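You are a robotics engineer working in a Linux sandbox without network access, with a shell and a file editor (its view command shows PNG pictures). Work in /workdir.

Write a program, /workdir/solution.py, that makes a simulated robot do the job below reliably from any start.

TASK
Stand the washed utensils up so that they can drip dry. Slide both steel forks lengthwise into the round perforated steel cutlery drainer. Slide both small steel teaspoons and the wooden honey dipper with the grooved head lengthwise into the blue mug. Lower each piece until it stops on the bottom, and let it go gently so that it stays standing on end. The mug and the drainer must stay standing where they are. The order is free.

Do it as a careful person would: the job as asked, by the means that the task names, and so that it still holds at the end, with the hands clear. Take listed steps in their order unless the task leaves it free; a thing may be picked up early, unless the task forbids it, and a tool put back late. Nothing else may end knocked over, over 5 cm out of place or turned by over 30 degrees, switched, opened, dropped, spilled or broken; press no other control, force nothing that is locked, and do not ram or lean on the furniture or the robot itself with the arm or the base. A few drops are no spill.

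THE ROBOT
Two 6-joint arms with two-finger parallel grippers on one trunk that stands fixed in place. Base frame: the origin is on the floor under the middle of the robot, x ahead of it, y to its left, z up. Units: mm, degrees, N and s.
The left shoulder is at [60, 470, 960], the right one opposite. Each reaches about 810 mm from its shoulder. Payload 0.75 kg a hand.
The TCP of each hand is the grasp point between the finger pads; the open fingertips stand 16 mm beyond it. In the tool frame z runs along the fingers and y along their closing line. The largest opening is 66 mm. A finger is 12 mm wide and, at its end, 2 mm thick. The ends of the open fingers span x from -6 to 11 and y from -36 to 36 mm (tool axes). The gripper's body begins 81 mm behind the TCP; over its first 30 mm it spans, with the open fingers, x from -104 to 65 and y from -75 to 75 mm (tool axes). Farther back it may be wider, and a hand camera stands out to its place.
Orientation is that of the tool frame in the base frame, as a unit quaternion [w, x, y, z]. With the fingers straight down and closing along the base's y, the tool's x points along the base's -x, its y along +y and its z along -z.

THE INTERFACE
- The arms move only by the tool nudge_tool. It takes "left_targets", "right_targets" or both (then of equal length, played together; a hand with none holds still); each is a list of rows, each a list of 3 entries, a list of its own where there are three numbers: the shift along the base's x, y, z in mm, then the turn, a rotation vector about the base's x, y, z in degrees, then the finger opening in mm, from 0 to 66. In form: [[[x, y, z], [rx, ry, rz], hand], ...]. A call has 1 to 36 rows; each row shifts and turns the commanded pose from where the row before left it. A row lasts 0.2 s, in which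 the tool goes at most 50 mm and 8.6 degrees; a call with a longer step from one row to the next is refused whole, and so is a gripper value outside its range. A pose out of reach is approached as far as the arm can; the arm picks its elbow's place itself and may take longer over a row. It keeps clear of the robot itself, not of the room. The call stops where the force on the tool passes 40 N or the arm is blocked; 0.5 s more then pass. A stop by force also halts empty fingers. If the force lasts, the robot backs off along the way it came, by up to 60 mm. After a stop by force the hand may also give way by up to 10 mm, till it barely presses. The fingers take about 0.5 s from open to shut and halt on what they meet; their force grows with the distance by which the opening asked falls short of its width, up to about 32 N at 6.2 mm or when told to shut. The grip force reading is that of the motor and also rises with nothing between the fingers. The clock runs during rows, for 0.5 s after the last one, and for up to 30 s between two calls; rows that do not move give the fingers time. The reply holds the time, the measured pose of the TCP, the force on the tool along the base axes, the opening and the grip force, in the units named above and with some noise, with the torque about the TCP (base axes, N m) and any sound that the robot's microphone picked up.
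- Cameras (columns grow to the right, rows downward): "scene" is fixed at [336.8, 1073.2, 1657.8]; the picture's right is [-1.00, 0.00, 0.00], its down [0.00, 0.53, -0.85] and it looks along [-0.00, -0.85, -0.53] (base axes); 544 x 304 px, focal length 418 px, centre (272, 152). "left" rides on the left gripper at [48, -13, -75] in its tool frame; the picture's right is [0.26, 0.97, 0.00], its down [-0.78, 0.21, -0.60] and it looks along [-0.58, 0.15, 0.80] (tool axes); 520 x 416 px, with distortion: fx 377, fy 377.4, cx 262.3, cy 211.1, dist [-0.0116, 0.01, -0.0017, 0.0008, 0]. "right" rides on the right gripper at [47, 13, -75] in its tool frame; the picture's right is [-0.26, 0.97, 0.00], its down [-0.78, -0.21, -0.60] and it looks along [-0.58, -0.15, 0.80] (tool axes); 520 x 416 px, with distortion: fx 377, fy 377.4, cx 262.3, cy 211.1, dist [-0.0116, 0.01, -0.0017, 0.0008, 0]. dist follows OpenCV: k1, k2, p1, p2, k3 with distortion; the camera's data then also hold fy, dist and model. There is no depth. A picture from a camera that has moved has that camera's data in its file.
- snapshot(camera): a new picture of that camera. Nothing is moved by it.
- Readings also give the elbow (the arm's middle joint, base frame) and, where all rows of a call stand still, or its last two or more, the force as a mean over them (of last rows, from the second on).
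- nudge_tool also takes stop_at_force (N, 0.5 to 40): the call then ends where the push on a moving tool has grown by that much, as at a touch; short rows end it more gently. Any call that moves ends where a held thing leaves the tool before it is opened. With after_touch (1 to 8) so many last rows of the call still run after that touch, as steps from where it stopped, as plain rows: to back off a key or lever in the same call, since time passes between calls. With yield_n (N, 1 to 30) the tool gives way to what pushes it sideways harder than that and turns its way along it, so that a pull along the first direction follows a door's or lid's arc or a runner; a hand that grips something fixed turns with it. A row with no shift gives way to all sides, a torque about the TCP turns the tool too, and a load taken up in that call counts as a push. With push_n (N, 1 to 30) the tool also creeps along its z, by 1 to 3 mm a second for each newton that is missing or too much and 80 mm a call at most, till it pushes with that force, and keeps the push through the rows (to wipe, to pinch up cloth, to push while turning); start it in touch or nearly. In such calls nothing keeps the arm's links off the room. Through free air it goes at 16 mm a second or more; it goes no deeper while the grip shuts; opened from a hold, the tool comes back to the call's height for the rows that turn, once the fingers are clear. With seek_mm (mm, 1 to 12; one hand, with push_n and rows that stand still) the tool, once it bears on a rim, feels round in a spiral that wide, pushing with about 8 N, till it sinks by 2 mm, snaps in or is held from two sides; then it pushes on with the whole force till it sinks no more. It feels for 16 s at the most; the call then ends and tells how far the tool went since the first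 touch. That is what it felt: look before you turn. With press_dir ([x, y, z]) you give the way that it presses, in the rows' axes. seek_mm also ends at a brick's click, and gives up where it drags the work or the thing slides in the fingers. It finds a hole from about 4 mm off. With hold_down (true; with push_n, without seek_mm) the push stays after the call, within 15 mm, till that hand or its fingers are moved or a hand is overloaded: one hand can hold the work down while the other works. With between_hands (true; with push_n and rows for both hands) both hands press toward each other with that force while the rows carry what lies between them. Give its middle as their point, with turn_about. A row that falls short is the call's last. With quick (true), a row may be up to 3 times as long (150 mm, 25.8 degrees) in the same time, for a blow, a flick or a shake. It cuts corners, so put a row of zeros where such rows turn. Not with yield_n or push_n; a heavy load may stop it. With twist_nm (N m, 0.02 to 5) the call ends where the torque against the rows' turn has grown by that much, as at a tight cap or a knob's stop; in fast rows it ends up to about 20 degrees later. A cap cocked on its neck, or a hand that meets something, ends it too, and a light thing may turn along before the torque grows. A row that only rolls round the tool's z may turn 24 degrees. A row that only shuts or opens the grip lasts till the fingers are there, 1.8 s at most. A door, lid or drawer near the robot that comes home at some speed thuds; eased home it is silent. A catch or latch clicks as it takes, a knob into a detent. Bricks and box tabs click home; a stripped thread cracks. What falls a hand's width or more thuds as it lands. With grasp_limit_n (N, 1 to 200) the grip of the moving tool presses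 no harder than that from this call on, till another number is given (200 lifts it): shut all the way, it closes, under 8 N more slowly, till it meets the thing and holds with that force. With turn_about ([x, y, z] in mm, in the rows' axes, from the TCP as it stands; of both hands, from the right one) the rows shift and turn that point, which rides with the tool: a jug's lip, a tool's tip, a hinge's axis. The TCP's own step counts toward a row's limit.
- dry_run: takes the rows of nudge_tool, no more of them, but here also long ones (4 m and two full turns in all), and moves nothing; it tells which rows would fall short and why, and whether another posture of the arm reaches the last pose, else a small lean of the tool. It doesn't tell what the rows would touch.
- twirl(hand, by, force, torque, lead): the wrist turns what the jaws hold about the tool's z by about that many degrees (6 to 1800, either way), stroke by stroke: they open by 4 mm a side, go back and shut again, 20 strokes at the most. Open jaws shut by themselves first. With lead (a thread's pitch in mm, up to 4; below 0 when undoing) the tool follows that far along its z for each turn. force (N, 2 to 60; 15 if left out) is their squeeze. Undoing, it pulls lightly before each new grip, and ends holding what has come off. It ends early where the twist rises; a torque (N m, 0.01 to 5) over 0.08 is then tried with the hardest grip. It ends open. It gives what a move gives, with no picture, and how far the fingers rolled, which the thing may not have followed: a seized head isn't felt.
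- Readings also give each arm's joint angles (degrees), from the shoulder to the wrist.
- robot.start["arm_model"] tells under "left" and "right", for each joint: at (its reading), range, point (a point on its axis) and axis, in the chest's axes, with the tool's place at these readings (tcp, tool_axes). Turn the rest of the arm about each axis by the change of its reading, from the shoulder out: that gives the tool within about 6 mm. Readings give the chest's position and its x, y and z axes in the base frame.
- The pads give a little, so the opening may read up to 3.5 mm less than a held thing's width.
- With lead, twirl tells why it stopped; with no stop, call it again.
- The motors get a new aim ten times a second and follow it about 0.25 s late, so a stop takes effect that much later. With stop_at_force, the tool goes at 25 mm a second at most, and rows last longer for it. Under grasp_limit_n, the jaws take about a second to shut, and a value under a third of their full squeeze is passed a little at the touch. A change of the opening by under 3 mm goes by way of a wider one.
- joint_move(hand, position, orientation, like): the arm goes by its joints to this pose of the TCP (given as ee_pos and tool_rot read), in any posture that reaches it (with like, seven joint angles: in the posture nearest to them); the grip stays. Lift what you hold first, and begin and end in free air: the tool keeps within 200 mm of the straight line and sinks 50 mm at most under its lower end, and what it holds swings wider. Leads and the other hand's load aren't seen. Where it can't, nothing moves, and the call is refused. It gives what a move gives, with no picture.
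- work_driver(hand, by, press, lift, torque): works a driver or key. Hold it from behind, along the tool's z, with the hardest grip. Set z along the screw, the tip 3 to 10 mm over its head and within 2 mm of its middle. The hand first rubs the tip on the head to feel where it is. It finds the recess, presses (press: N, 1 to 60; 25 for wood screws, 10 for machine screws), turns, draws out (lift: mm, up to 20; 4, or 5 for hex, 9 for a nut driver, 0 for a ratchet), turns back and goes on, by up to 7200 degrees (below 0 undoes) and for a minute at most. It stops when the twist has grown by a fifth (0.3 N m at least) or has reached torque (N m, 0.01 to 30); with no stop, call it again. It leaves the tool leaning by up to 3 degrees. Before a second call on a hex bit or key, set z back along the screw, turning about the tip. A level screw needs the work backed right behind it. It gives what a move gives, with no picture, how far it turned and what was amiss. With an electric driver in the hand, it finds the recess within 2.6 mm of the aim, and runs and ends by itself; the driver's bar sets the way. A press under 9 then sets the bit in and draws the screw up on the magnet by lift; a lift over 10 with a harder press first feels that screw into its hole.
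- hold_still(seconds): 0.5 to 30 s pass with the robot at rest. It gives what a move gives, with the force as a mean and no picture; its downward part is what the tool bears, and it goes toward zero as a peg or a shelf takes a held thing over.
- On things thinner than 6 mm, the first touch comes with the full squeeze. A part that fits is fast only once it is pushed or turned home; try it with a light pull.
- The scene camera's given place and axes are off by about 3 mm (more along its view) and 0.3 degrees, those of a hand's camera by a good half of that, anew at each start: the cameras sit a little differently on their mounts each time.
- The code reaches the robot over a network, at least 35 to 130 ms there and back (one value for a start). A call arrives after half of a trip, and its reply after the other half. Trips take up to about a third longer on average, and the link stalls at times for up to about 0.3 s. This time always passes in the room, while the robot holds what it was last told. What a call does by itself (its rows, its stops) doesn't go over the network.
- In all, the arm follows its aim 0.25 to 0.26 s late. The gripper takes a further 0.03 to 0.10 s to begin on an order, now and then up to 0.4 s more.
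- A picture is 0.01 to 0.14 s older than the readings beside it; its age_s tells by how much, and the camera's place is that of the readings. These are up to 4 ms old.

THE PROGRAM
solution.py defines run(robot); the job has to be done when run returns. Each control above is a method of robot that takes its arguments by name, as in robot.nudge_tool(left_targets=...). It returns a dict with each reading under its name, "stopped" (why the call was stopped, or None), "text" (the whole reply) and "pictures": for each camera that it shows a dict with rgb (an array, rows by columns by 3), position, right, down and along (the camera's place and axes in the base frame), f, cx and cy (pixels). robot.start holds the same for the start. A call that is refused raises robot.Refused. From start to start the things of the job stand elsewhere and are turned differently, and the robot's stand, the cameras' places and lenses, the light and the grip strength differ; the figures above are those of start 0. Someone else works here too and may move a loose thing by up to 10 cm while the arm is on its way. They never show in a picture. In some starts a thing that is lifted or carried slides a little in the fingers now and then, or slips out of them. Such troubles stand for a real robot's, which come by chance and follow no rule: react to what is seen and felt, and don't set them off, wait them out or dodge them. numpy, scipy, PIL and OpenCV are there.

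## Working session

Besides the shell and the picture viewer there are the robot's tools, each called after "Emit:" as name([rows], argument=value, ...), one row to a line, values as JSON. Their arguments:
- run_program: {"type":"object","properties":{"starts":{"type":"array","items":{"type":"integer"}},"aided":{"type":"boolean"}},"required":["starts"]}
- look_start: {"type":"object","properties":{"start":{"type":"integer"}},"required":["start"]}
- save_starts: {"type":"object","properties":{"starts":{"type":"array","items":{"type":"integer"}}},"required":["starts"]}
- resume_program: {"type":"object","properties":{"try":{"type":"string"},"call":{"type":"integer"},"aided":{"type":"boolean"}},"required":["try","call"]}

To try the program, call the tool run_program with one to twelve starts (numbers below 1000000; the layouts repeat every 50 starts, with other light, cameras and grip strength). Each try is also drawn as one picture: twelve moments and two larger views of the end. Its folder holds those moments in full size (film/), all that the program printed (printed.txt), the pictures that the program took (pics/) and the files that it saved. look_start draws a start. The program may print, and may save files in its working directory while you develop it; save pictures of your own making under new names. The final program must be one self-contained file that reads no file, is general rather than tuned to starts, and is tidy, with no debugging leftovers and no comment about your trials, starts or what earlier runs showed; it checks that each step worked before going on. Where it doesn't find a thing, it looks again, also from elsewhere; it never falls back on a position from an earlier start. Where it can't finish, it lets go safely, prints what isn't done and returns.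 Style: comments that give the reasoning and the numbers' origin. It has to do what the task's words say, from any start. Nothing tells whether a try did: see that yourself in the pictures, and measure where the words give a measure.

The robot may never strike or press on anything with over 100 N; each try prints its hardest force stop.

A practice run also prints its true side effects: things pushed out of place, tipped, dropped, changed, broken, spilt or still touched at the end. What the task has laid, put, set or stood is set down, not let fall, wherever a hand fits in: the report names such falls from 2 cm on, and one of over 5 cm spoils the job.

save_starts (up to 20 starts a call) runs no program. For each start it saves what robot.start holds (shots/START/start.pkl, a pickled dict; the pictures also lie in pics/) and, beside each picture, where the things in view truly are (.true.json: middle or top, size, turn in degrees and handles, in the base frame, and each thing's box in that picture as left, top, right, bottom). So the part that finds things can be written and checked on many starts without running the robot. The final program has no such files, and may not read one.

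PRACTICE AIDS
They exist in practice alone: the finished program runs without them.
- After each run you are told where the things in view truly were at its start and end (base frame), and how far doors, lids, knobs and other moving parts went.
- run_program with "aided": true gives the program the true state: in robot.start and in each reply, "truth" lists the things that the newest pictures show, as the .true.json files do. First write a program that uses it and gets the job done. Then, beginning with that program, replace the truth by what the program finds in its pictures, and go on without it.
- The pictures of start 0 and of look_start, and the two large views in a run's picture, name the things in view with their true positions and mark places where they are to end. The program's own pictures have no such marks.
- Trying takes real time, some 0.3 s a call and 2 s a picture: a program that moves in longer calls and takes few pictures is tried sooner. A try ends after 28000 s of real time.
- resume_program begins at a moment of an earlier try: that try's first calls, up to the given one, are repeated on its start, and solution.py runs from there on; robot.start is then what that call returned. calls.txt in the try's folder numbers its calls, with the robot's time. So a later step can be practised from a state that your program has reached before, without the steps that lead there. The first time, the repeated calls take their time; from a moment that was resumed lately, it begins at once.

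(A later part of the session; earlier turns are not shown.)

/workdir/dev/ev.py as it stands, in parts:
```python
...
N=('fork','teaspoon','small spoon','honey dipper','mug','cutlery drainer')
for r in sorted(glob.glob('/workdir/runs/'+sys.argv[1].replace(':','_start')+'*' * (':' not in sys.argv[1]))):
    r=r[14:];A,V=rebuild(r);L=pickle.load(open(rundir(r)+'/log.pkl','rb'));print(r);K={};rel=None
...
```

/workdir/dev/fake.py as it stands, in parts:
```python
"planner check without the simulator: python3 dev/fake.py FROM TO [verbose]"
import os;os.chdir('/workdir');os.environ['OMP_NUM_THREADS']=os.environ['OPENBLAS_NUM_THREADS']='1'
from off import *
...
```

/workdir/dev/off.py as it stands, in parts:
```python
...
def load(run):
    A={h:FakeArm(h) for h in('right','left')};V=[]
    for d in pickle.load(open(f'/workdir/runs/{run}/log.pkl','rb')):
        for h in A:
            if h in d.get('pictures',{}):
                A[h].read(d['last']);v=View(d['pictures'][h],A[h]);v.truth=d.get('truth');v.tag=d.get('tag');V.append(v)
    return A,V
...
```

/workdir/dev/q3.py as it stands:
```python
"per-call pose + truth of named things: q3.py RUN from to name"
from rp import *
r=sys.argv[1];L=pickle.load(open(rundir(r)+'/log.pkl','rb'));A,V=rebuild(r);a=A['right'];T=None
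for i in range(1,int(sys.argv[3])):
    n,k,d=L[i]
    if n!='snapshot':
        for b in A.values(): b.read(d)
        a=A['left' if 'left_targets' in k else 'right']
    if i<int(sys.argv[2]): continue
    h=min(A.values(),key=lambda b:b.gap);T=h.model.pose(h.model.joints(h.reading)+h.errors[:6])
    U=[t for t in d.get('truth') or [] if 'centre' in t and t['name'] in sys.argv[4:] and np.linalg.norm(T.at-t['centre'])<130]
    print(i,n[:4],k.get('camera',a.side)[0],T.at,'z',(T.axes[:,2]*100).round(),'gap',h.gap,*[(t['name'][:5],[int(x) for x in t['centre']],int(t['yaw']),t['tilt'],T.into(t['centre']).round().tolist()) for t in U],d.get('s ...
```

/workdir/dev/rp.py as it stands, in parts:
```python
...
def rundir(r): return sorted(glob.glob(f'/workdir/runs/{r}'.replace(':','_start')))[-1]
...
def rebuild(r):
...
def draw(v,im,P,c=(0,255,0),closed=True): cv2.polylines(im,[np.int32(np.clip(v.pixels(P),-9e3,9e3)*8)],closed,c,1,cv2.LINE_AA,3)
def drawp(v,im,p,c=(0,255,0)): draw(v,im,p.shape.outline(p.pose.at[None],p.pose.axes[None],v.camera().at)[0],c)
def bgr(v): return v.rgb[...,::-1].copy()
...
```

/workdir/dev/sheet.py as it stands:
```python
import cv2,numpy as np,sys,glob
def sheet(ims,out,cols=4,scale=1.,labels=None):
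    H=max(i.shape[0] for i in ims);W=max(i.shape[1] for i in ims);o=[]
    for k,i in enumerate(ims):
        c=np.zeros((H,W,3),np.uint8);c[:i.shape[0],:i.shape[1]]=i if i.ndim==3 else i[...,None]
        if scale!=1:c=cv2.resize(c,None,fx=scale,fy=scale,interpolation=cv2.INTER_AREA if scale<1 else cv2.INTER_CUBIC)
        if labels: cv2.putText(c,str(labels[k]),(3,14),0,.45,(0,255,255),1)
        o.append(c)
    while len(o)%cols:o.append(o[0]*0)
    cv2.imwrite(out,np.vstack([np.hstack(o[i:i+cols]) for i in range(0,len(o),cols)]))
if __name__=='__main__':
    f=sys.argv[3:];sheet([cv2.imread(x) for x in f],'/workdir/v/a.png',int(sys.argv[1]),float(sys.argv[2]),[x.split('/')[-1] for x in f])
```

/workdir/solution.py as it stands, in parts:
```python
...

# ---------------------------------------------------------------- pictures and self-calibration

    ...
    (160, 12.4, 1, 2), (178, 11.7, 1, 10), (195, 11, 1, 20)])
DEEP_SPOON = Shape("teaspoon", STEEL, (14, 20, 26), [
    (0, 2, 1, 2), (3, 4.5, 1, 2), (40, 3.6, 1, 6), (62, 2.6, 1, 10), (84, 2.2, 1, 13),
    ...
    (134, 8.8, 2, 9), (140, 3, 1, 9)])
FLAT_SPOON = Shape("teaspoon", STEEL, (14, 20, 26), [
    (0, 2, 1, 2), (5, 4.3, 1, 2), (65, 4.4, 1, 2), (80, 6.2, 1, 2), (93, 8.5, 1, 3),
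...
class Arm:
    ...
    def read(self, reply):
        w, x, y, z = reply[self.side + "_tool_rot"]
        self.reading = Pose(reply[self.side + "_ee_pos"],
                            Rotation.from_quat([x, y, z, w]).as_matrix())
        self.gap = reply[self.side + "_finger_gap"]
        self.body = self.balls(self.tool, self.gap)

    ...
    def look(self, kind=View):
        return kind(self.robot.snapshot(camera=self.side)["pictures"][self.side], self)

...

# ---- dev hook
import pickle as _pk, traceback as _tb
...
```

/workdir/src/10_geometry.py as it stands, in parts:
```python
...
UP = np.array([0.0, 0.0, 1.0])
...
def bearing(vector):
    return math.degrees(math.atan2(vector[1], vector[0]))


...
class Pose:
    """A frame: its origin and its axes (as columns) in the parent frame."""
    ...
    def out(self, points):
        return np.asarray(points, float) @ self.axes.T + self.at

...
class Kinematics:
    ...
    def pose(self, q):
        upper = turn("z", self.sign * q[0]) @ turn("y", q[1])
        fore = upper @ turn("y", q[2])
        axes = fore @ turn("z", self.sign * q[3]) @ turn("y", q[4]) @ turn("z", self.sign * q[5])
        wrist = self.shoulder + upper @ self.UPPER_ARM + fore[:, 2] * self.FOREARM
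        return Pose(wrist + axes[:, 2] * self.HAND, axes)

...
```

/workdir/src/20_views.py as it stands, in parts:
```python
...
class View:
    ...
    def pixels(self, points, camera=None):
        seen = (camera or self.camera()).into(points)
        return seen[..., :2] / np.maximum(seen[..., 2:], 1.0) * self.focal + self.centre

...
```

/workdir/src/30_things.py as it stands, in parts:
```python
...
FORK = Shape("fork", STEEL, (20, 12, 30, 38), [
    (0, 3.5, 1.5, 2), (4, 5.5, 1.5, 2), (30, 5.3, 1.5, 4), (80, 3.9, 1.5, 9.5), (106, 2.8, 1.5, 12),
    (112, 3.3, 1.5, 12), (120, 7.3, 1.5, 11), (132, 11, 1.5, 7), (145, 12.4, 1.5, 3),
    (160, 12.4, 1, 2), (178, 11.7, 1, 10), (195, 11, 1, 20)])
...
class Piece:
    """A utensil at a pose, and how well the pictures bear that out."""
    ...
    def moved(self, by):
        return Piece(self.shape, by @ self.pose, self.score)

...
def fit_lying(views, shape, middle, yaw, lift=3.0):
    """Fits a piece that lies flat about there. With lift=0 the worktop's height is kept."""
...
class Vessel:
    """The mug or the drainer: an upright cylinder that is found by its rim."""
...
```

```bash
cd /workdir; python3 dev/q3.py 015:6 166 204 "small spoon" | cut -c1-140 | awk 'NR<8 || NR>18'; python3 dev/q3.py 015:6 315 354 "honey dipper" teaspoon| cut -c1-190 | awk 'NR<6 || NR>14'
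```

```text
166 nudg l [361.6 148.6 914.8] z [   0.    0. -100.] gap 29.7 ('small', [359, 184, 902], 0, 89, [-35.0, 2.0, 13.0]) 
167 nudg l [362.1 149.2 914.6] z [   0.    1. -100.] gap 8.6 ('small', [359, 185, 902], 1, 89, [-36.0, 3.0, 13.0]) 
168 snap l [362.1 149.2 914.6] z [   0.    1. -100.] gap 8.6 ('small', [359, 185, 902], 1, 89, [-36.0, 3.0, 13.0]) 
169 nudg l [ 359.1  215.6 1055.6] z [ 33. -83. -44.] gap 8.6 ('small', [363, 221, 1022], 22, 151, [-32.0, -1.0, 12.0]) 
170 snap l [ 359.1  215.6 1055.6] z [ 33. -83. -44.] gap 8.6 ('small', [363, 221, 1022], 22, 151, [-32.0, -1.0, 12.0]) 
171 nudg l [ 292.5  101.4 1146.9] z [ 49. -60. -63.] gap 8.6 ('small', [329, 109, 1149], -84, 73, [-35.0, 0.0, 12.0]) 
172 nudg l [ 295.2  -69.4 1141.3] z [ 69. -51. -52.] gap 8.6 ('small', [280, -102, 1131], 132, 94, [-36.0, -1.0, 11.0]) 
184 nudg l [ 365.8 -157.8 1069.2] z [ 77. -56. -31.] gap 8.6 ('small', [367, -156, 1031], 59, 159, [-36.0, -2.0, 12.0]) 
185 nudg l [ 366.3 -157.  1059.3] z [ 77. -56. -29.] gap 8.6 ('small', [368, -156, 1021], 59, 160, [-36.0, -2.0, 12.0]) 
186 nudg l [ 366.7 -157.5 1037.1] z [ 77. -56. -30.] gap 8.6 ('small', [369, -157, 999], 59, 159, [-36.0, -2.0, 13.0]) 
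187 nudg l [ 366.8 -156.8 1033.7] z [ 77. -56. -30.] gap 8.6 ('small', [369, -156, 995], 59, 159, [-36.0, -2.0, 13.0]) 
188 nudg l [ 367.1 -157.3 1031.5] z [ 77. -56. -31.] gap 8.6 ('small', [369, -156, 993], 59, 159, [-36.0, -2.0, 12.0]) 
189 nudg l [ 366.8 -156.7 1028. ] z [ 77. -56. -31.] gap 8.6 ('small', [369, -156, 990], 59, 159, [-36.0, -2.0, 13.0]) 
190 nudg l [ 367.  -157.2 1025.9] z [ 77. -56. -31.] gap 8.6 ('small', [369, -156, 988], 59, 159, [-36.0, -2.0, 12.0]) 
191 nudg l [ 366.9 -156.5 1022.6] z [ 77. -56. -30.] gap 8.6 ('small', [369, -155, 984], 59, 159, [-37.0, -3.0, 13.0]) 
192 nudg l [ 367.  -157.  1020.6] z [ 77. -56. -31.] gap 8.6 ('small', [369, -156, 982], 59, 159, [-36.0, -2.0, 13.0]) 
193 nudg l [ 367.2 -157.3 1018.4] z [ 77. -56. -31.] gap 8.6 ('small', [369, -156, 980], 59, 159, [-36.0, -2.0, 12.0]) 
194 nudg l [ 367.2 -156.5 1014.5] z [ 77. -56. -30.] gap 8.6 ('small', [369, -155, 976], 59, 159, [-36.0, -2.0, 12.0]) 
195 nudg l [ 367.1 -156.8 1013.7] z [ 77. -56. -30.] gap 8.6 ('small', [369, -156, 975], 59, 159, [-37.0, -2.0, 13.0]) 
196 nudg l [ 367.  -156.2 1010.9] z [ 77. -56. -30.] gap 8.6 ('small', [369, -155, 973], 59, 159, [-36.0, -2.0, 12.0]) 
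197 nudg l [ 367.  -156.1 1009.9] z [ 77. -56. -30.] gap 8.6 ('small', [369, -155, 972], 59, 159, [-36.0, -2.0, 12.0]) 
198 nudg l [ 367.  -156.2 1009.8] z [ 77. -56. -30.] gap 8.6 ('small', [369, -155, 972], 58, 159, [-36.0, -2.0, 12.0]) 
199 nudg l [ 366.9 -156.4 1009.4] z [ 77. -56. -29.] gap 8.6 ('small', [369, -155, 972], 57, 159, [-36.0, -3.0, 12.0]) 
200 nudg l [ 367.2 -156.  1008. ] z [ 77. -56. -30.] gap 8.6 ('small', [368, -154, 971], 56, 157, [-35.0, -2.0, 11.0]) 
201 snap l [ 367.2 -156.  1008. ] z [ 77. -56. -30.] gap 8.6 ('small', [368, -154, 971], 56, 157, [-35.0, -2.0, 11.0]) 
202 nudg l [ 366.4 -155.6 1005.6] z [ 77. -56. -31.] gap 12.7 ('small', [368, -155, 971], 57, 156, [-33.0, -2.0, 12.0]) 
203 nudg l [ 366.9 -156.1 1006.4] z [ 77. -56. -30.] gap 23.5 ('small', [368, -155, 971], 57, 156, [-34.0, -2.0, 11.0]) 
315 nudg r [ 403.5 -273.8  914.6] z [   0.   -1. -100.] gap 6.8 ('honey', [399, -320, 909], 2, 86, [-46.0, -6.0, 6.0]) 
316 snap r [ 403.5 -273.8  914.6] z [   0.   -1. -100.] gap 6.8 ('honey', [399, -320, 909], 2, 86, [-46.0, -6.0, 6.0]) 
317 nudg r [ 406.6 -346.8 1071.8] z [ 30.  84. -45.] gap 6.8 ('honey', [401, -362, 1031], -16, 148, [-43.0, -7.0, 4.0]) 
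318 snap r [ 406.6 -346.8 1071.8] z [ 30.  84. -45.] gap 6.8 ('honey', [401, -362, 1031], -16, 148, [-43.0, -7.0, 4.0]) 
319 nudg r [ 320.1 -120.1 1168.6] z [32. 94. -6.] gap 6.8 ('honey', [324, -121, 1124], -19, 166, [-44.0, -4.0, 3.0]) 
329 nudg r [ 318.3 -122.2 1126.8] z [31. 95. -5.] gap 6.8 ('honey', [322, -122, 1083], -18, 167, [-44.0, -5.0, 3.0]) 
330 nudg r [ 317.5 -122.1 1112.7] z [31. 95. -5.] gap 6.8 ('honey', [321, -122, 1068], -18, 167, [-44.0, -5.0, 3.0]) 
331 nudg r [ 316.6 -121.4 1088.9] z [31. 95. -5.] gap 6.8 ('honey', [320, -122, 1044], -18, 167, [-45.0, -5.0, 3.0]) 
332 nudg r [ 318.6 -122.7 1068.6] z [31. 95. -5.] gap 6.8 ('teasp', [348, -153, 965], 124, 59, [-109.0, 19.0, -15.0]) ('honey', [322, -123, 1025], -18, 167, [-43.0, -4.0, 3.0]) 
333 nudg r [ 315.4 -120.3 1065.9] z [30. 95. -3.] gap 6.8 ('teasp', [348, -153, 965], 124, 59, [-107.0, 20.0, -18.0]) ('honey', [320, -122, 1022], -17, 165, [-44.0, -4.0, 1.0]) 
334 nudg r [ 314.6 -120.3 1064.9] z [30. 95. -2.] gap 6.8 ('teasp', [348, -154, 965], 123, 58, [-107.0, 22.0, -20.0]) ('honey', [319, -122, 1022], -17, 165, [-43.0, -4.0, 1.0]) 
335 nudg r [ 315.2 -120.7 1051.9] z [30. 95. -4.] gap 6.8 ('teasp', [353, -153, 966], 118, 62, [-94.0, 29.0, -15.0]) ('honey', [319, -124, 1009], -17, 164, [-43.0, -3.0, -0.0]) 
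336 nudg r [ 315.5 -120.7 1049.9] z [31. 95. -5.] gap 6.8 ('teasp', [354, -153, 966], 117, 64, [-92.0, 30.0, -15.0]) ('honey', [319, -124, 1007], -17, 164, [-43.0, -4.0, -0.0]) 
337 nudg r [ 315.6 -120.7 1047.5] z [30. 95. -5.] gap 6.8 ('teasp', [354, -153, 966], 116, 65, [-89.0, 30.0, -15.0]) ('honey', [319, -124, 1004], -17, 164, [-44.0, -4.0, -0.0]) 
338 nudg r [ 315.4 -120.6 1044.3] z [30. 95. -5.] gap 6.8 ('teasp', [353, -152, 967], 115, 66, [-85.0, 30.0, -15.0]) ('honey', [319, -124, 1001], -17, 164, [-43.0, -4.0, -0.0]) 
339 nudg r [ 314.9 -121.  1042.3] z [30. 95. -5.] gap 6.8 ('teasp', [353, -152, 967], 115, 68, [-83.0, 31.0, -14.0]) ('honey', [318, -124, 999], -17, 164, [-43.0, -4.0, 0.0]) 
340 nudg r [ 315.3 -120.8 1039.9] z [30. 95. -4.] gap 6.8 ('teasp', [352, -152, 967], 113, 71, [-81.0, 30.0, -15.0]) ('honey', [319, -124, 997], -17, 165, [-43.0, -3.0, 0.0]) 
341 nudg r [ 314.9 -120.8 1037.7] z [30. 95. -5.] gap 6.8 ('teasp', [352, -151, 968], 112, 73, [-77.0, 31.0, -14.0]) ('honey', [318, -124, 995], -17, 165, [-43.0, -4.0, -0.0]) 
342 nudg r [ 315.6 -120.8 1034.6] z [30. 95. -5.] gap 6.8 ('teasp', [351, -151, 968], 112, 76, [-74.0, 30.0, -15.0]) ('honey', [319, -124, 992], -17, 165, [-43.0, -4.0, -0.0]) 
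343 nudg r [ 315.2 -120.9 1032. ] z [30. 95. -5.] gap 6.8 ('teasp', [350, -151, 968], 111, 77, [-71.0, 30.0, -15.0]) ('honey', [318, -124, 989], -17, 165, [-43.0, -4.0, -0.0]) 
344 nudg r [ 315.6 -121.2 1029.5] z [30. 95. -5.] gap 6.8 ('teasp', [350, -151, 968], 110, 80, [-69.0, 30.0, -15.0]) ('honey', [319, -124, 986], -17, 165, [-44.0, -4.0, 0.0]) 
345 nudg r [ 315.4 -121.3 1027.9] z [30. 95. -4.] gap 6.8 ('teasp', [350, -151, 968], 109, 83, [-67.0, 30.0, -15.0]) ('honey', [319, -124, 985], -17, 165, [-43.0, -4.0, 0.0]) 
346 nudg r [ 315.9 -121.9 1027.8] z [30. 95. -3.] gap 6.8 ('teasp', [350, -151, 968], 110, 82, [-67.0, 30.0, -15.0]) ('honey', [319, -125, 985], -17, 165, [-43.0, -4.0, -1.0]) 
347 nudg r [ 315.5 -121.6 1027.6] z [30. 95. -3.] gap 6.8 ('teasp', [350, -150, 968], 110, 83, [-67.0, 29.0, -15.0]) ('honey', [319, -124, 985], -17, 165, [-43.0, -4.0, -0.0]) 
348 nudg r [ 315.7 -121.2 1027.4] z [31. 95. -2.] gap 6.8 ('teasp', [350, -150, 968], 110, 83, [-67.0, 29.0, -15.0]) ('honey', [319, -124, 985], -16, 164, [-42.0, -4.0, -1.0]) 
349 nudg r [ 315.3 -121.1 1027.2] z [31. 95. -2.] gap 6.8 ('teasp', [350, -150, 968], 110, 83, [-66.0, 30.0, -16.0]) ('honey', [319, -124, 985], -16, 164, [-42.0, -4.0, -1.0]) 
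350 nudg r [ 315.5 -121.  1026.9] z [31. 95. -1.] gap 6.8 ('teasp', [350, -150, 968], 110, 83, [-66.0, 29.0, -16.0]) ('honey', [319, -124, 984], -16, 164, [-43.0, -4.0, -1.0]) 
351 snap r [ 315.5 -121.  1026.9] z [31. 95. -1.] gap 6.8 ('teasp', [350, -150, 968], 110, 83, [-66.0, 29.0, -16.0]) ('honey', [319, -124, 984], -16, 164, [-43.0, -4.0, -1.0]) 
352 nudg r [ 314.6 -121.8 1013.5] z [30. 95. -5.] gap 11.1 ('teasp', [355, -150, 968], 107, 92, [-54.0, 38.0, -13.0]) ('honey', [321, -128, 985], -3, 153, [-30.0, 3.0, -3.0]) 
353 nudg r [ 314.2 -122.  1012.1] z [30. 95. -5.] gap 24.0 ('teasp', [355, -151, 967], 107, 92, [-54.0, 38.0, -13.0]) ('honey', [326, -127, 981], -4, 156, [-33.0, 7.0, 0.0]) 
```

```bash
cd /workdir
grep -h -e refit -e ===== -e sink runs/015_start*/notes.txt | cut -c1-150 | sed -e 's/sink \[.*\] \[/sink [/' | awk '{$1="";printf "%s |",$0} /=====/{}' | sed 's/=====/\n/g' | cut -c1-230; grep -h -A1 stance runs/015_start*/notes.txt | grep -v '^--' | cut -c1-120
```

```text
 
 fork right [ 284.4 -325. 907.9] 0.48 | refit 0.44 [ 1.4 -1. 0. ] | refit 0.46 [ 0.4 -0.1 0. ] | sink [ 1.2 -0.4 3.2] | sink [-0.2 -1.3 -0.4] | 
 fork right [ 353.1 -326.4 909.6] 0.44 | refit 0.44 [ 0.8 -0.4 0. ] | refit 0.45 [0. 0.4 0. ] | sink [ 1.3 -0.9 0.9] | sink [-0.1 -1.3 -3.8] | 
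 teaspoon left [354.4 186.4 900.5] 0.54 | refit 0.43 [2.5 6.8 0. ] | refit 0.42 [0.7 0.4 0. ] | sink [1.2 1.8 5.1] | sink [ 2.7 1.9 -6.5] | 
 teaspoon left [259.4 141.6 909. ] 0.44 | refit 0.37 [0.3 1.6 0. ] | refit 0.36 [2.2 0.5 0. ] | sink [ 0.7 1.5 -0.3] | sink [ 0.7 3.2 -3.1] | 
 honey dipper right [ 416.4 -272.8 912.6] 0.52 | refit 0.43 [0. 0. 0.] | refit 0.41 [0. 0. 0.] | sink [ 0.6 -1.1 1.5] | sink [-1.2 0.3 -2.4] | 
 fork right [ 353.7 -200.6 911.2] 0.51 | refit 0.37 [-0. 1.7 0. ] | refit 0.33 [-0. -1.2 0. ] | sink [ 0.6 -1.5 2.2] | sink [-0.7 0.2 5.1] | 
 fork right [ 407.5 -227.6 913.5] 0.43 | refit 0.45 [ 0.1 -0.2 0. ] | refit 0.44 [0. 0. 0.] | sink [-0.6 0.9 1.6] | sink [-0.6 -1.9 1.3] | 
 teaspoon left [336.8 242.8 906.7] 0.55 | refit 0.37 [2. 3.9 0. ] | refit 0.37 [1. 0. 0.] | sink [-0.6 -0.3 2.3] | sink [-0.5 0.7 -8.4] | 
 teaspoon left [407.7 289.6 899.4] 0.48 | refit 0.43 [3.6 4.4 0. ] | refit 0.43 [0.5 2.8 0. ] | sink [0.7 0.4 4.9] | sink [ 0.8 0.7 -5.1] | 
 honey dipper right [ 470.9 -174. 917.3] 0.48 | refit 0.37 [-1.6 0. 0. ] | refit 0.37 [-0.1 1. 0. ] | sink [-1.2 0.8 6.6] | sink [-0.2 0.5 -1.3] | refit 0.44 [4.1 6.1 0. ] | refit 0.41 [ 0.1 -1.6 0. ] | sink [ 0.3 -1.1 -6.5] | sin
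 fork right [ 294.5 -336. 904. ] 0.44 | refit 0.45 [ 1. -1.3 0. ] | refit 0.43 [ 0.8 -1.8 0. ] | sink [ 0.6 -0.2 2.8] | sink [-0.9 0.5 -0.7] | 
 fork right [ 360.6 -329.8 903.4] 0.45 | refit 0.4 [ 1.2 -2.5 0. ] | refit 0.4 [-0.5 -0.6 0. ] | sink [ 0.2 -0.1 2.9] | sink [-1.4 0.6 2.8] | 
 teaspoon left [363.2 187.4 902.7] 0.54 | refit 0.39 [-2.4 -0.5 0. ] | refit 0.42 [0.5 4.7 0. ] | sink [ 1.2 1. -1.2] | sink [ -0.1 2.2 -14.3] | 
 teaspoon left [283.9 161.1 910.2] 0.5 | refit 0.35 [-2.2 -0.3 0. ] | refit 0.34 [ 0.2 -0.8 0. ] | sink [ 0.1 -0.2 -3.5] | sink, no touch [ 10.9 8.4 6.4 3.3 0. -1.1 -3.3 -5.3 -8. -9.8 -11.7 -15. -15.4 -18.7] | 
 honey dipper right [ 424.1 -276.6 906. ] 0.51 | refit 0.33 [-1.1 0.2 0. ] | refit 0.35 [-0.2 -4.6 0. ] | sink [ 0.6 -1.3 0.7] | sink [-0.9 -1.3 -0.1] | refit 0.41 [-2. 0.3 -0.2] | refit 0.4 [ 0. -5. 0.] | sink [ 1.5 -2.8 0.3] | s
 fork right [ 348. -284.1 906.7] 0.51 | refit 0.43 [ 0. -2.8 0. ] | refit 0.42 [0.3 0.5 0. ] | sink [-0.5 0.2 3.6] | sink [-0.7 -1.2 -2.8] | 
 fork right [ 401.9 -298.9 907.5] 0.44 | refit 0.47 [ 0.3 -1.2 0. ] | refit 0.46 [0. 0. 0.] | sink [ 1. -1. 1.3] | sink [-0.5 0.1 2.7] | 
 teaspoon left [337.6 221.6 907.9] 0.58 | refit 0.34 [2.4 1.6 0. ] | refit 0.33 [0.6 1.1 0. ] | sink [0.6 0.2 0.2] | sink [-3.9 -0.1 -9.7] | 
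 teaspoon left [410.2 233. 903.9] 0.5 | refit 0.45 [3. 5. 0.] | refit 0.47 [-0.3 -0.5 0. ] | sink [ 1. 1.8 -0.8] | sink [ 2.1 3. -8.7] | 
 honey dipper right [ 471.5 -230.5 910.4] 0.52 | refit 0.45 [-0.6 -4.4 0. ] | refit 0.43 [ 0. -5.5 0. ] | sink [ 1.1 -2.5 2.6] | sink [ -0.8 -1.1 -16.7] |
[60] stance 84 180 0 9 [ -3.2 -30.1   0. ] 21.58 490.62 30.63 31.38
[66] looked left [array([-272.8,  116. ,  172.3]), array([-294.4,  152.8,  121.9])]
[112] stance 0 180 0 9 [-30.3   0.    0. ] 21.58 10.28 11.66 41.52
[119] looked left [array([-368.5,  201.4,  101.9]), array([-406.4,  190.3,   44.2])]
[171] stance -108 0 0 19 [-0.6 -1.8  0. ] 16.82 488.33 10.09 24.93
[176] looked right [array([ 160.3, -205.9,  104.6]), array([ 170.2, -156. ,  160.6])]
[223] stance -12 60 0 15 [5.8 6.4 0. ] 6.69 4.97 16.3 25.15
[228] looked right [array([ 160. , -205. ,  103.1]), array([ 122. , -195.4,  161.9])]
[282] stance 36 90 0 15 [-4.7  6.4  0. ] 9.44 -0.39 21.64 36.84
[289] looked left [array([-18.4, 232.7, 141.1]), array([-12.1, 264.6, 100.3])]
[61] stance -12 180 0 9 [-29.7   6.3   0. ] 21.58 518.97 15.39 39.39
[66] looked left [array([-250.3,  293.5,  215.5]), array([-254.7,  239.8,  107.4])]
[109] stance 72 180 0 9 [ -9.4 -28.8   0. ] 21.58 11.14 30.71 43.23
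[114] looked left [array([-247.1,  291.8,  214.7]), array([-213.2,  168.6,  238.4])]
[164] stance -96 0 0 12 [ -1.7 -16.6   0. ] 7.38 488.63 15.45 38.51
[169] looked right [array([ 157.9, -199.7,  123. ]), array([ 169.2, -155.8,  159.8])]
[215] stance -36 0 8 23 [-3.   7.7  0. ] 15.77 6.76 10.59 20.89
[222] looked right [array([  35.3, -249.7,  127. ]), array([ -20.3, -241.5,  143.7])]
[303] stance 48 90 0 12 [-10.7   9.6   0. ] 4.17 2.89 25.64 17.26
[310] looked left [array([-80.6, 221.9, 140.7]), array([-78.7, 253.1,  96.6])]
[60] stance 72 180 0 9 [ -9.4 -28.8   0. ] 21.58 495.81 30.17 36.29
[66] looked left [array([-273.3,  117.7,  170.2]), array([-300.5,  156.7,  122.2])]
[110] stance 12 180 -8 9 [-30.7   0.8   0. ] 19.1 6.89 12.58 21.96
[117] looked left [array([-299.2,  150.1,  110. ]), array([-333.9,  153. ,  224.5])]
[170] stance -36 0 0 19 [ 1.5 -1.1  0. ] 16.82 462.55 10.5 13.07
[177] looked right [array([  32.4, -256.5,  105. ]), array([ -23. , -241.5,  139.2])]
[230] stance -48 330 -8 23 [-5.6  4.4  0. ] 14.72 6.73 15.85 14.62
[236] looked right [array([-138.6, -197.6,  142.8]), array([ -80. , -228.1,  135. ])]
[318] stance 72 60 0 12 [-9.6 10.6  0. ] 4.36 3.87 18.39 22.97
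[324] looked left [array([-160.4,  200.9,  101.2]), array([-187.2,  157.6,  142.4])]
[60] stance 72 180 0 9 [ -9.4 -28.8   0. ] 21.58 495.81 13.35 36.88
[66] looked left [array([-272.8,  117.9,  161.6]), array([-251. ,   96.8,   92.9])]
[112] stance 12 180 -8 9 [-30.7   0.8   0. ] 19.1 8.18 30.22 25.38
[120] looked left [array([-292.1,  146.8,  108.8]), array([-335.5,  149.4,  215.3])]
[173] stance -84 0 0 12 [  1.7 -16.6   0. ] 7.38 483.97 15.45 21.17
[178] looked right [array([-168.5, -196.5,  144.1]), array([-142.7, -223.2,   92. ])]
[227] stance -24 0 8 23 [-4.5  7.   0. ] 15.77 7.19 11.12 29.15
[234] looked right [array([  39.6, -236.7,  133. ]), array([  93.5, -239.4,  110.2])]
[290] stance 36 90 8 15 [-8.1  3.5  0. ] 8.98 1.0 24.38 35.79
[297] looked left [array([-35.5, 244.7, 122.1]), array([-77.4, 220.1, 144.3])]
```

```bash
cd /workdir; python3 dev/rp.py 015:6 3 1.0 63-66 114-117 174-177 233-236 321-324 && echo ok
```

```text
ok
```

View /workdir/v/a.png

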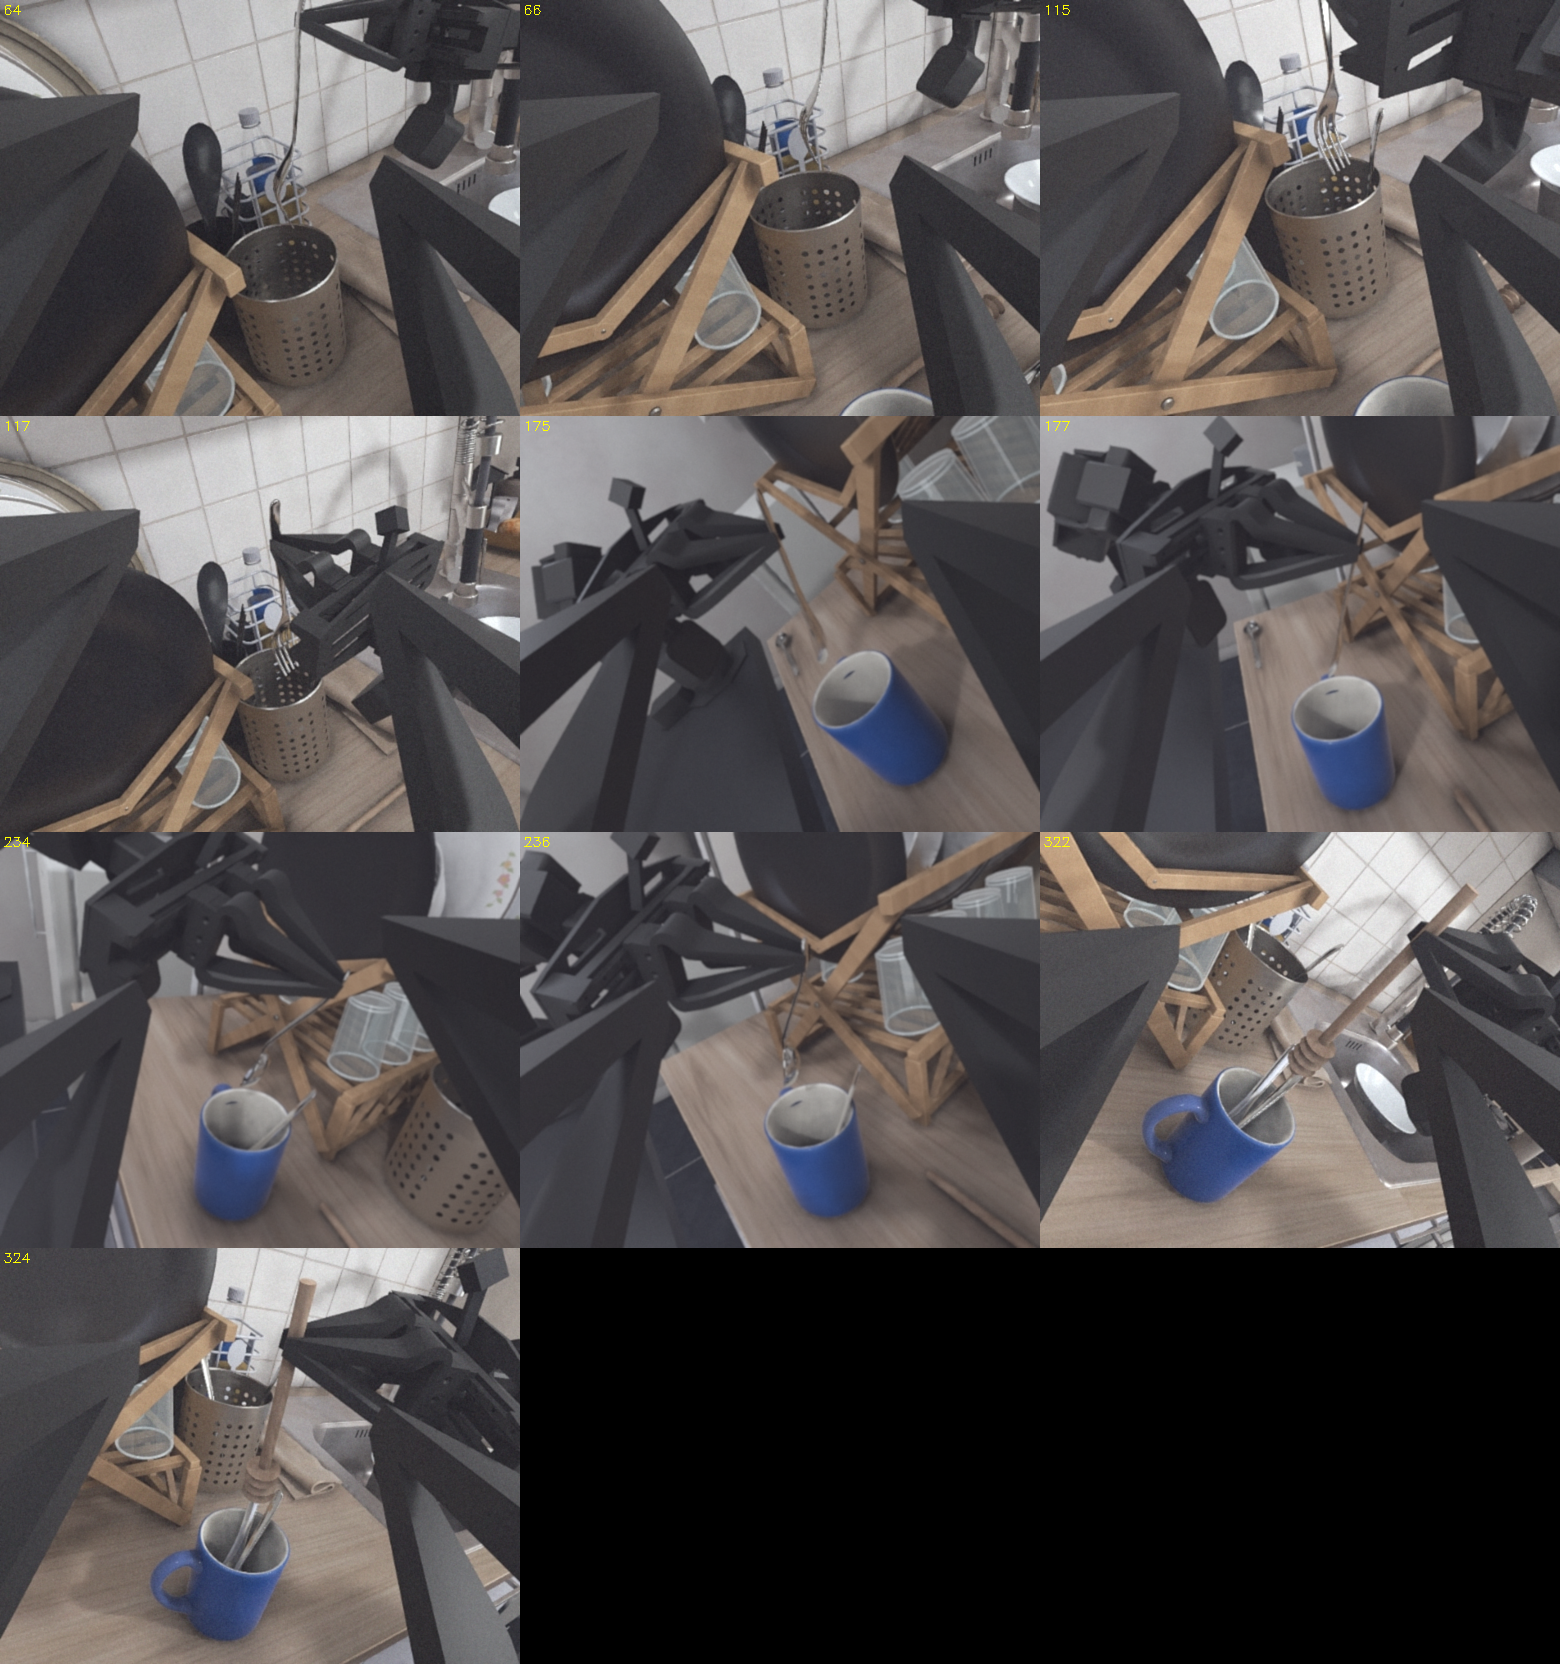

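```bash
cd /workdir; cat > dev/replay.py <<'E'
"replays a run's own solution.py on its log; dumps states at watch/inspect/pick -> runs/X/states.pkl"
import sys,os,pickle,glob,cv2,numpy as np
os.environ['OMP_NUM_THREADS']='1'
def replay(d):
    L=pickle.load(open(d+'/log.pkl','rb'))
    for n,k,r in L:
        for p in r['pictures'].values(): p['rgb']=cv2.imdecode(p['rgb'],1)
    class R:
        start=L[0][2];i=0;Refused=ValueError
        def __getattr__(s,n):
            def f(**k):
                R.i+=1;assert L[R.i][0]==n,(R.i,n);return L[R.i][2]
            return f
    G={};exec(open(d+'/solution.py').read().split('# ---- dev hook')[0],G);G['note']=lambda*a:0
    S=[];J=G['Job'];P=lambda p:(p.at,p.axes);nm=lambda s:[k for k in('FORK','DEEP_SPOON','FLAT_SPOON','DIPPER') if G[k] is s][0]
    PP=lambda p:p and (nm(p.shape),*P(p.pose))
    def wrap(name):
        f=getattr(J,name)
        def g(self,arm,x,*a):
            i=R.i;e=dict(kind=name,side=arm.side,tool=P(arm.tool),held=PP(arm.held))
            if name=='pick': e['piece']=PP(x)
            r=f(self,arm,x,*a)
            if name!='pick': e.update(vessel=x.name,rim=x.rim,contents=[PP(p) for p in x.contents])
            else: e.update(held=PP(arm.held),tool=P(arm.tool))
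            e['views']=[j for j in range(i+1,R.i+1) if L[j][0]=='snapshot'];S.append(e);return r
        setattr(J,name,g)
    for n in('watch','inspect','pick'): wrap(n)
    G['run'](R());pickle.dump(S,open(d+'/states.pkl','wb'))
for a in sys.argv[1:]: replay('/workdir/runs/'+a.replace(':','_start'))
E
time (python3 dev/replay.py 015:5 015:6 & python3 dev/replay.py 015:7 015:10; wait); ls runs/015*/states.pkl
```

```text
runs/015_start10/states.pkl
runs/015_start5/states.pkl
runs/015_start6/states.pkl
runs/015_start7/states.pkl
real	1m22.663s
user	2m41.214s
sys	0m1.580s
```

```bash
cd /workdir; cat > dev/st.py <<'E'
from rp import *
import off
def PC(p): return p and Piece(getattr(off,p[0]),Pose(p[1],p[2]))
def ves(e):
    v=Vessel("drainer",57,135,132,[]) if e['vessel']=='drainer' else Vessel("mug",38,95,88,[])
    v.rim=e['rim'];v.contents=[PC(p) for p in e['contents']];return v
def states(runs,kind):
    for r in runs:
        A,V=rebuild(r)
        for e in pickle.load(open(rundir(r)+'/states.pkl','rb')):
            if e['kind']==kind:
                e['run']=r;e['V']=[V[i] for i in e['views']];e['all']=V;e['tool']=Pose(*e['tool']);e['held']=PC(e['held']);yield e
R15=['015:5','015:6','015:7','015:10']
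def crop(v,im,P,w,h):
    c=v.pixels(P[None])[0];return cv2.getRectSubPix(im,(w,h),(float(np.clip(c[0],w/2,520-w/2)),float(np.clip(c[1],h/2,416-h/2))))
E
cat > dev/w1.py <<'E'
from st import *
I=[]
for e in states(R15[:3],'watch'):
    v_=ves(e);p=e['held'].moved(e['tool'])
    for v in e['V']:
        im=bgr(v);drawp(v,im,p);draw(v,im,v_.rim+v_.ring,(0,0,255));I.append(crop(v,im,v_.rim+70*UP,260,330))
sheet(I,'/workdir/v/a.png',6,1.0,list(range(len(I))))
E
python3 dev/w1.py && echo ok
```

```text
ok
```

View /workdir/v/a.png

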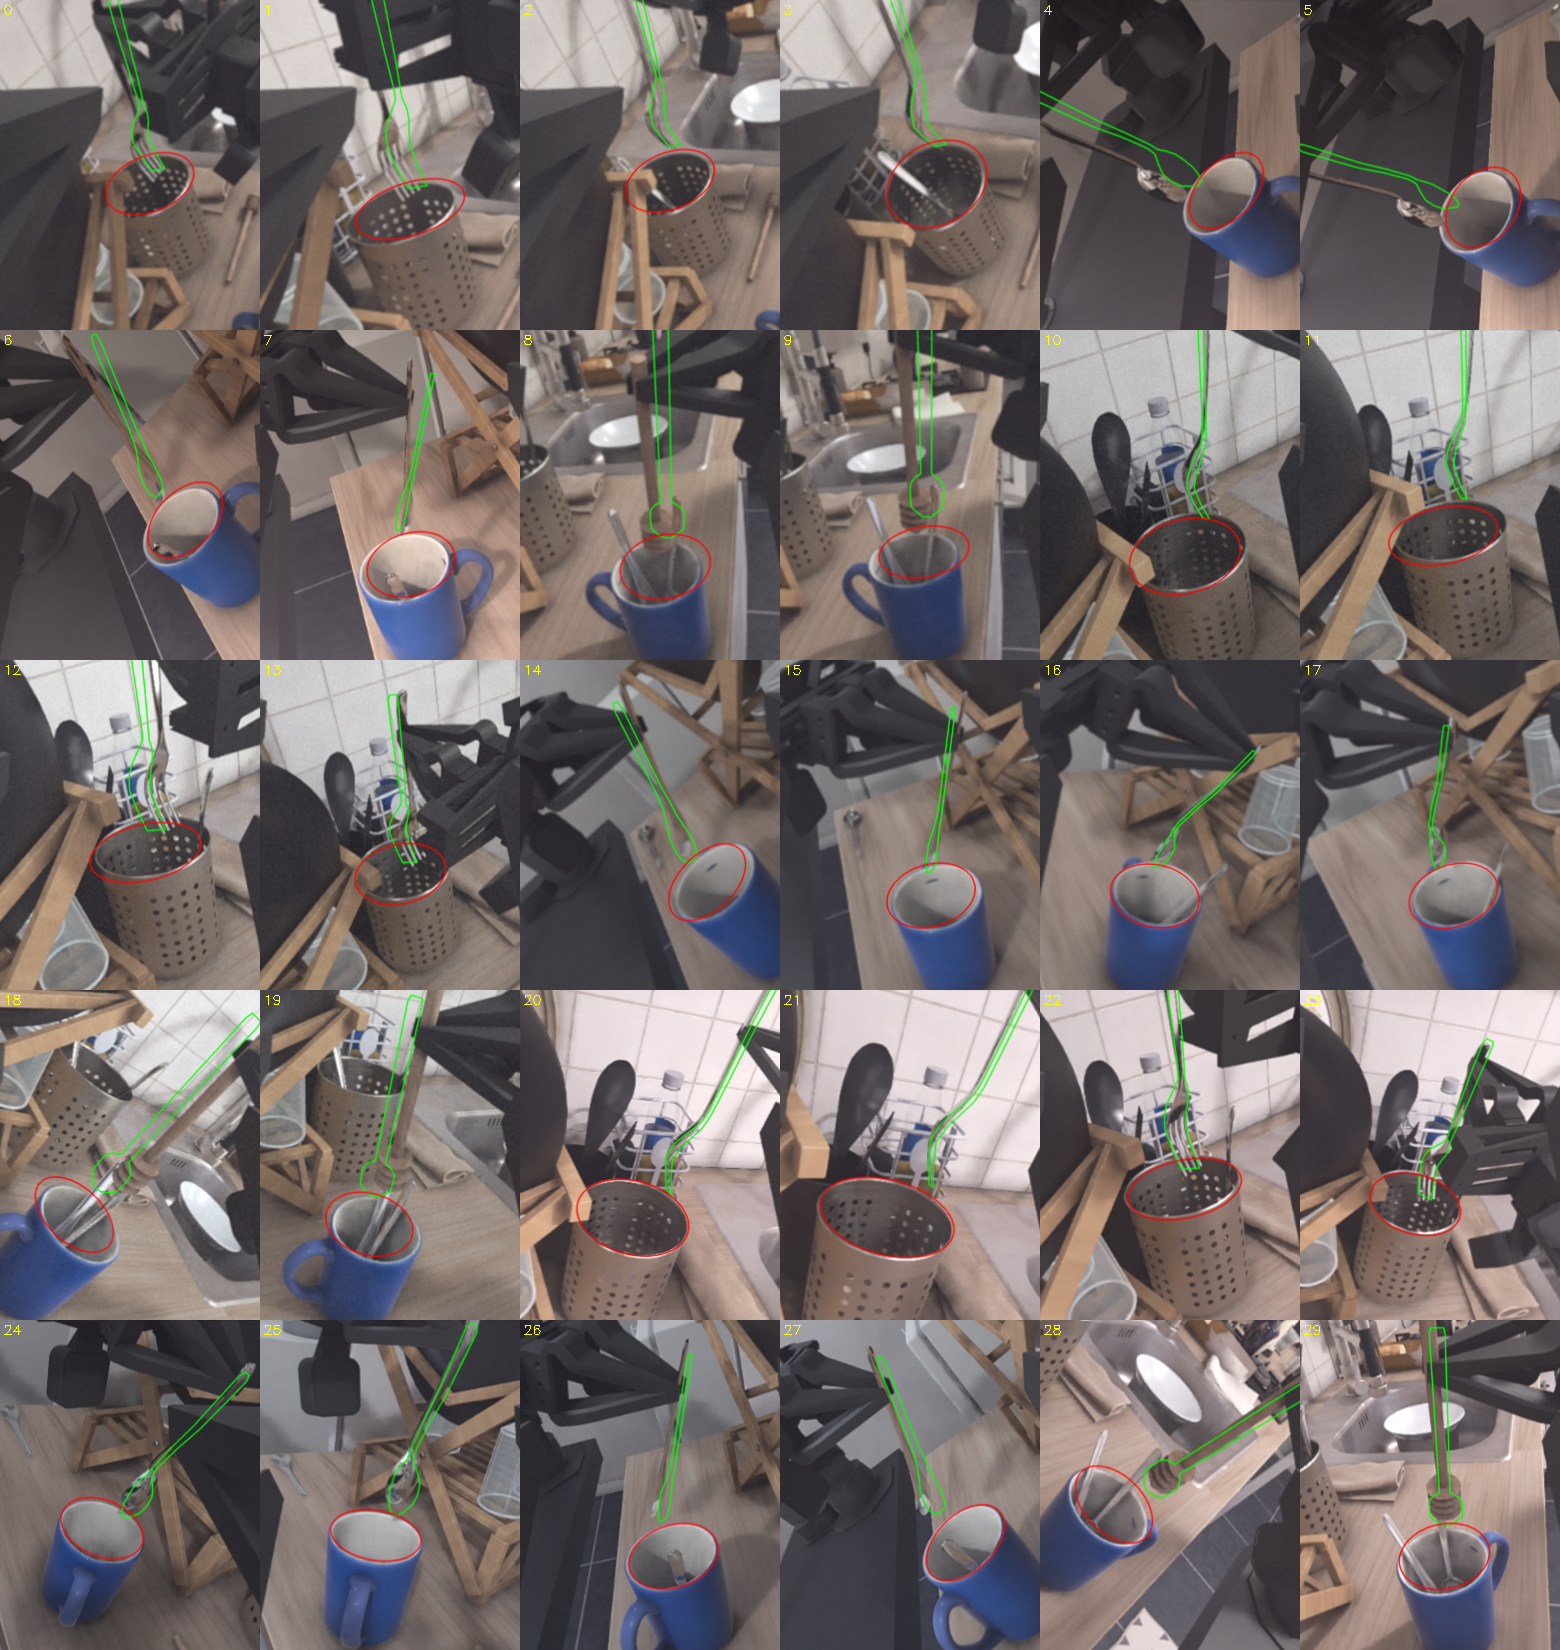

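```bash
cd /workdir; cat > dev/w2.py <<'E'
from st import *
I=[];T=[]
for e in states(['015:6','015:7'],'pick'):
    p=PC(e['piece'])
    if p.shape is FORK and len(I)>1: continue
    for v in e['V']:
        im=bgr(v);drawp(v,im,p,(0,0,255));p=fit_lying([v],p.shape,p.pose.out([p.shape.length/2,0,0]),bearing(p.pose.axes[:,0]),lift=0.);drawp(v,im,p);I.append(im);T.append(v.i)
sheet(I,'/workdir/v/a.png',4,.75,T)
E
python3 dev/w2.py && echo ok
```

```text
ok
```

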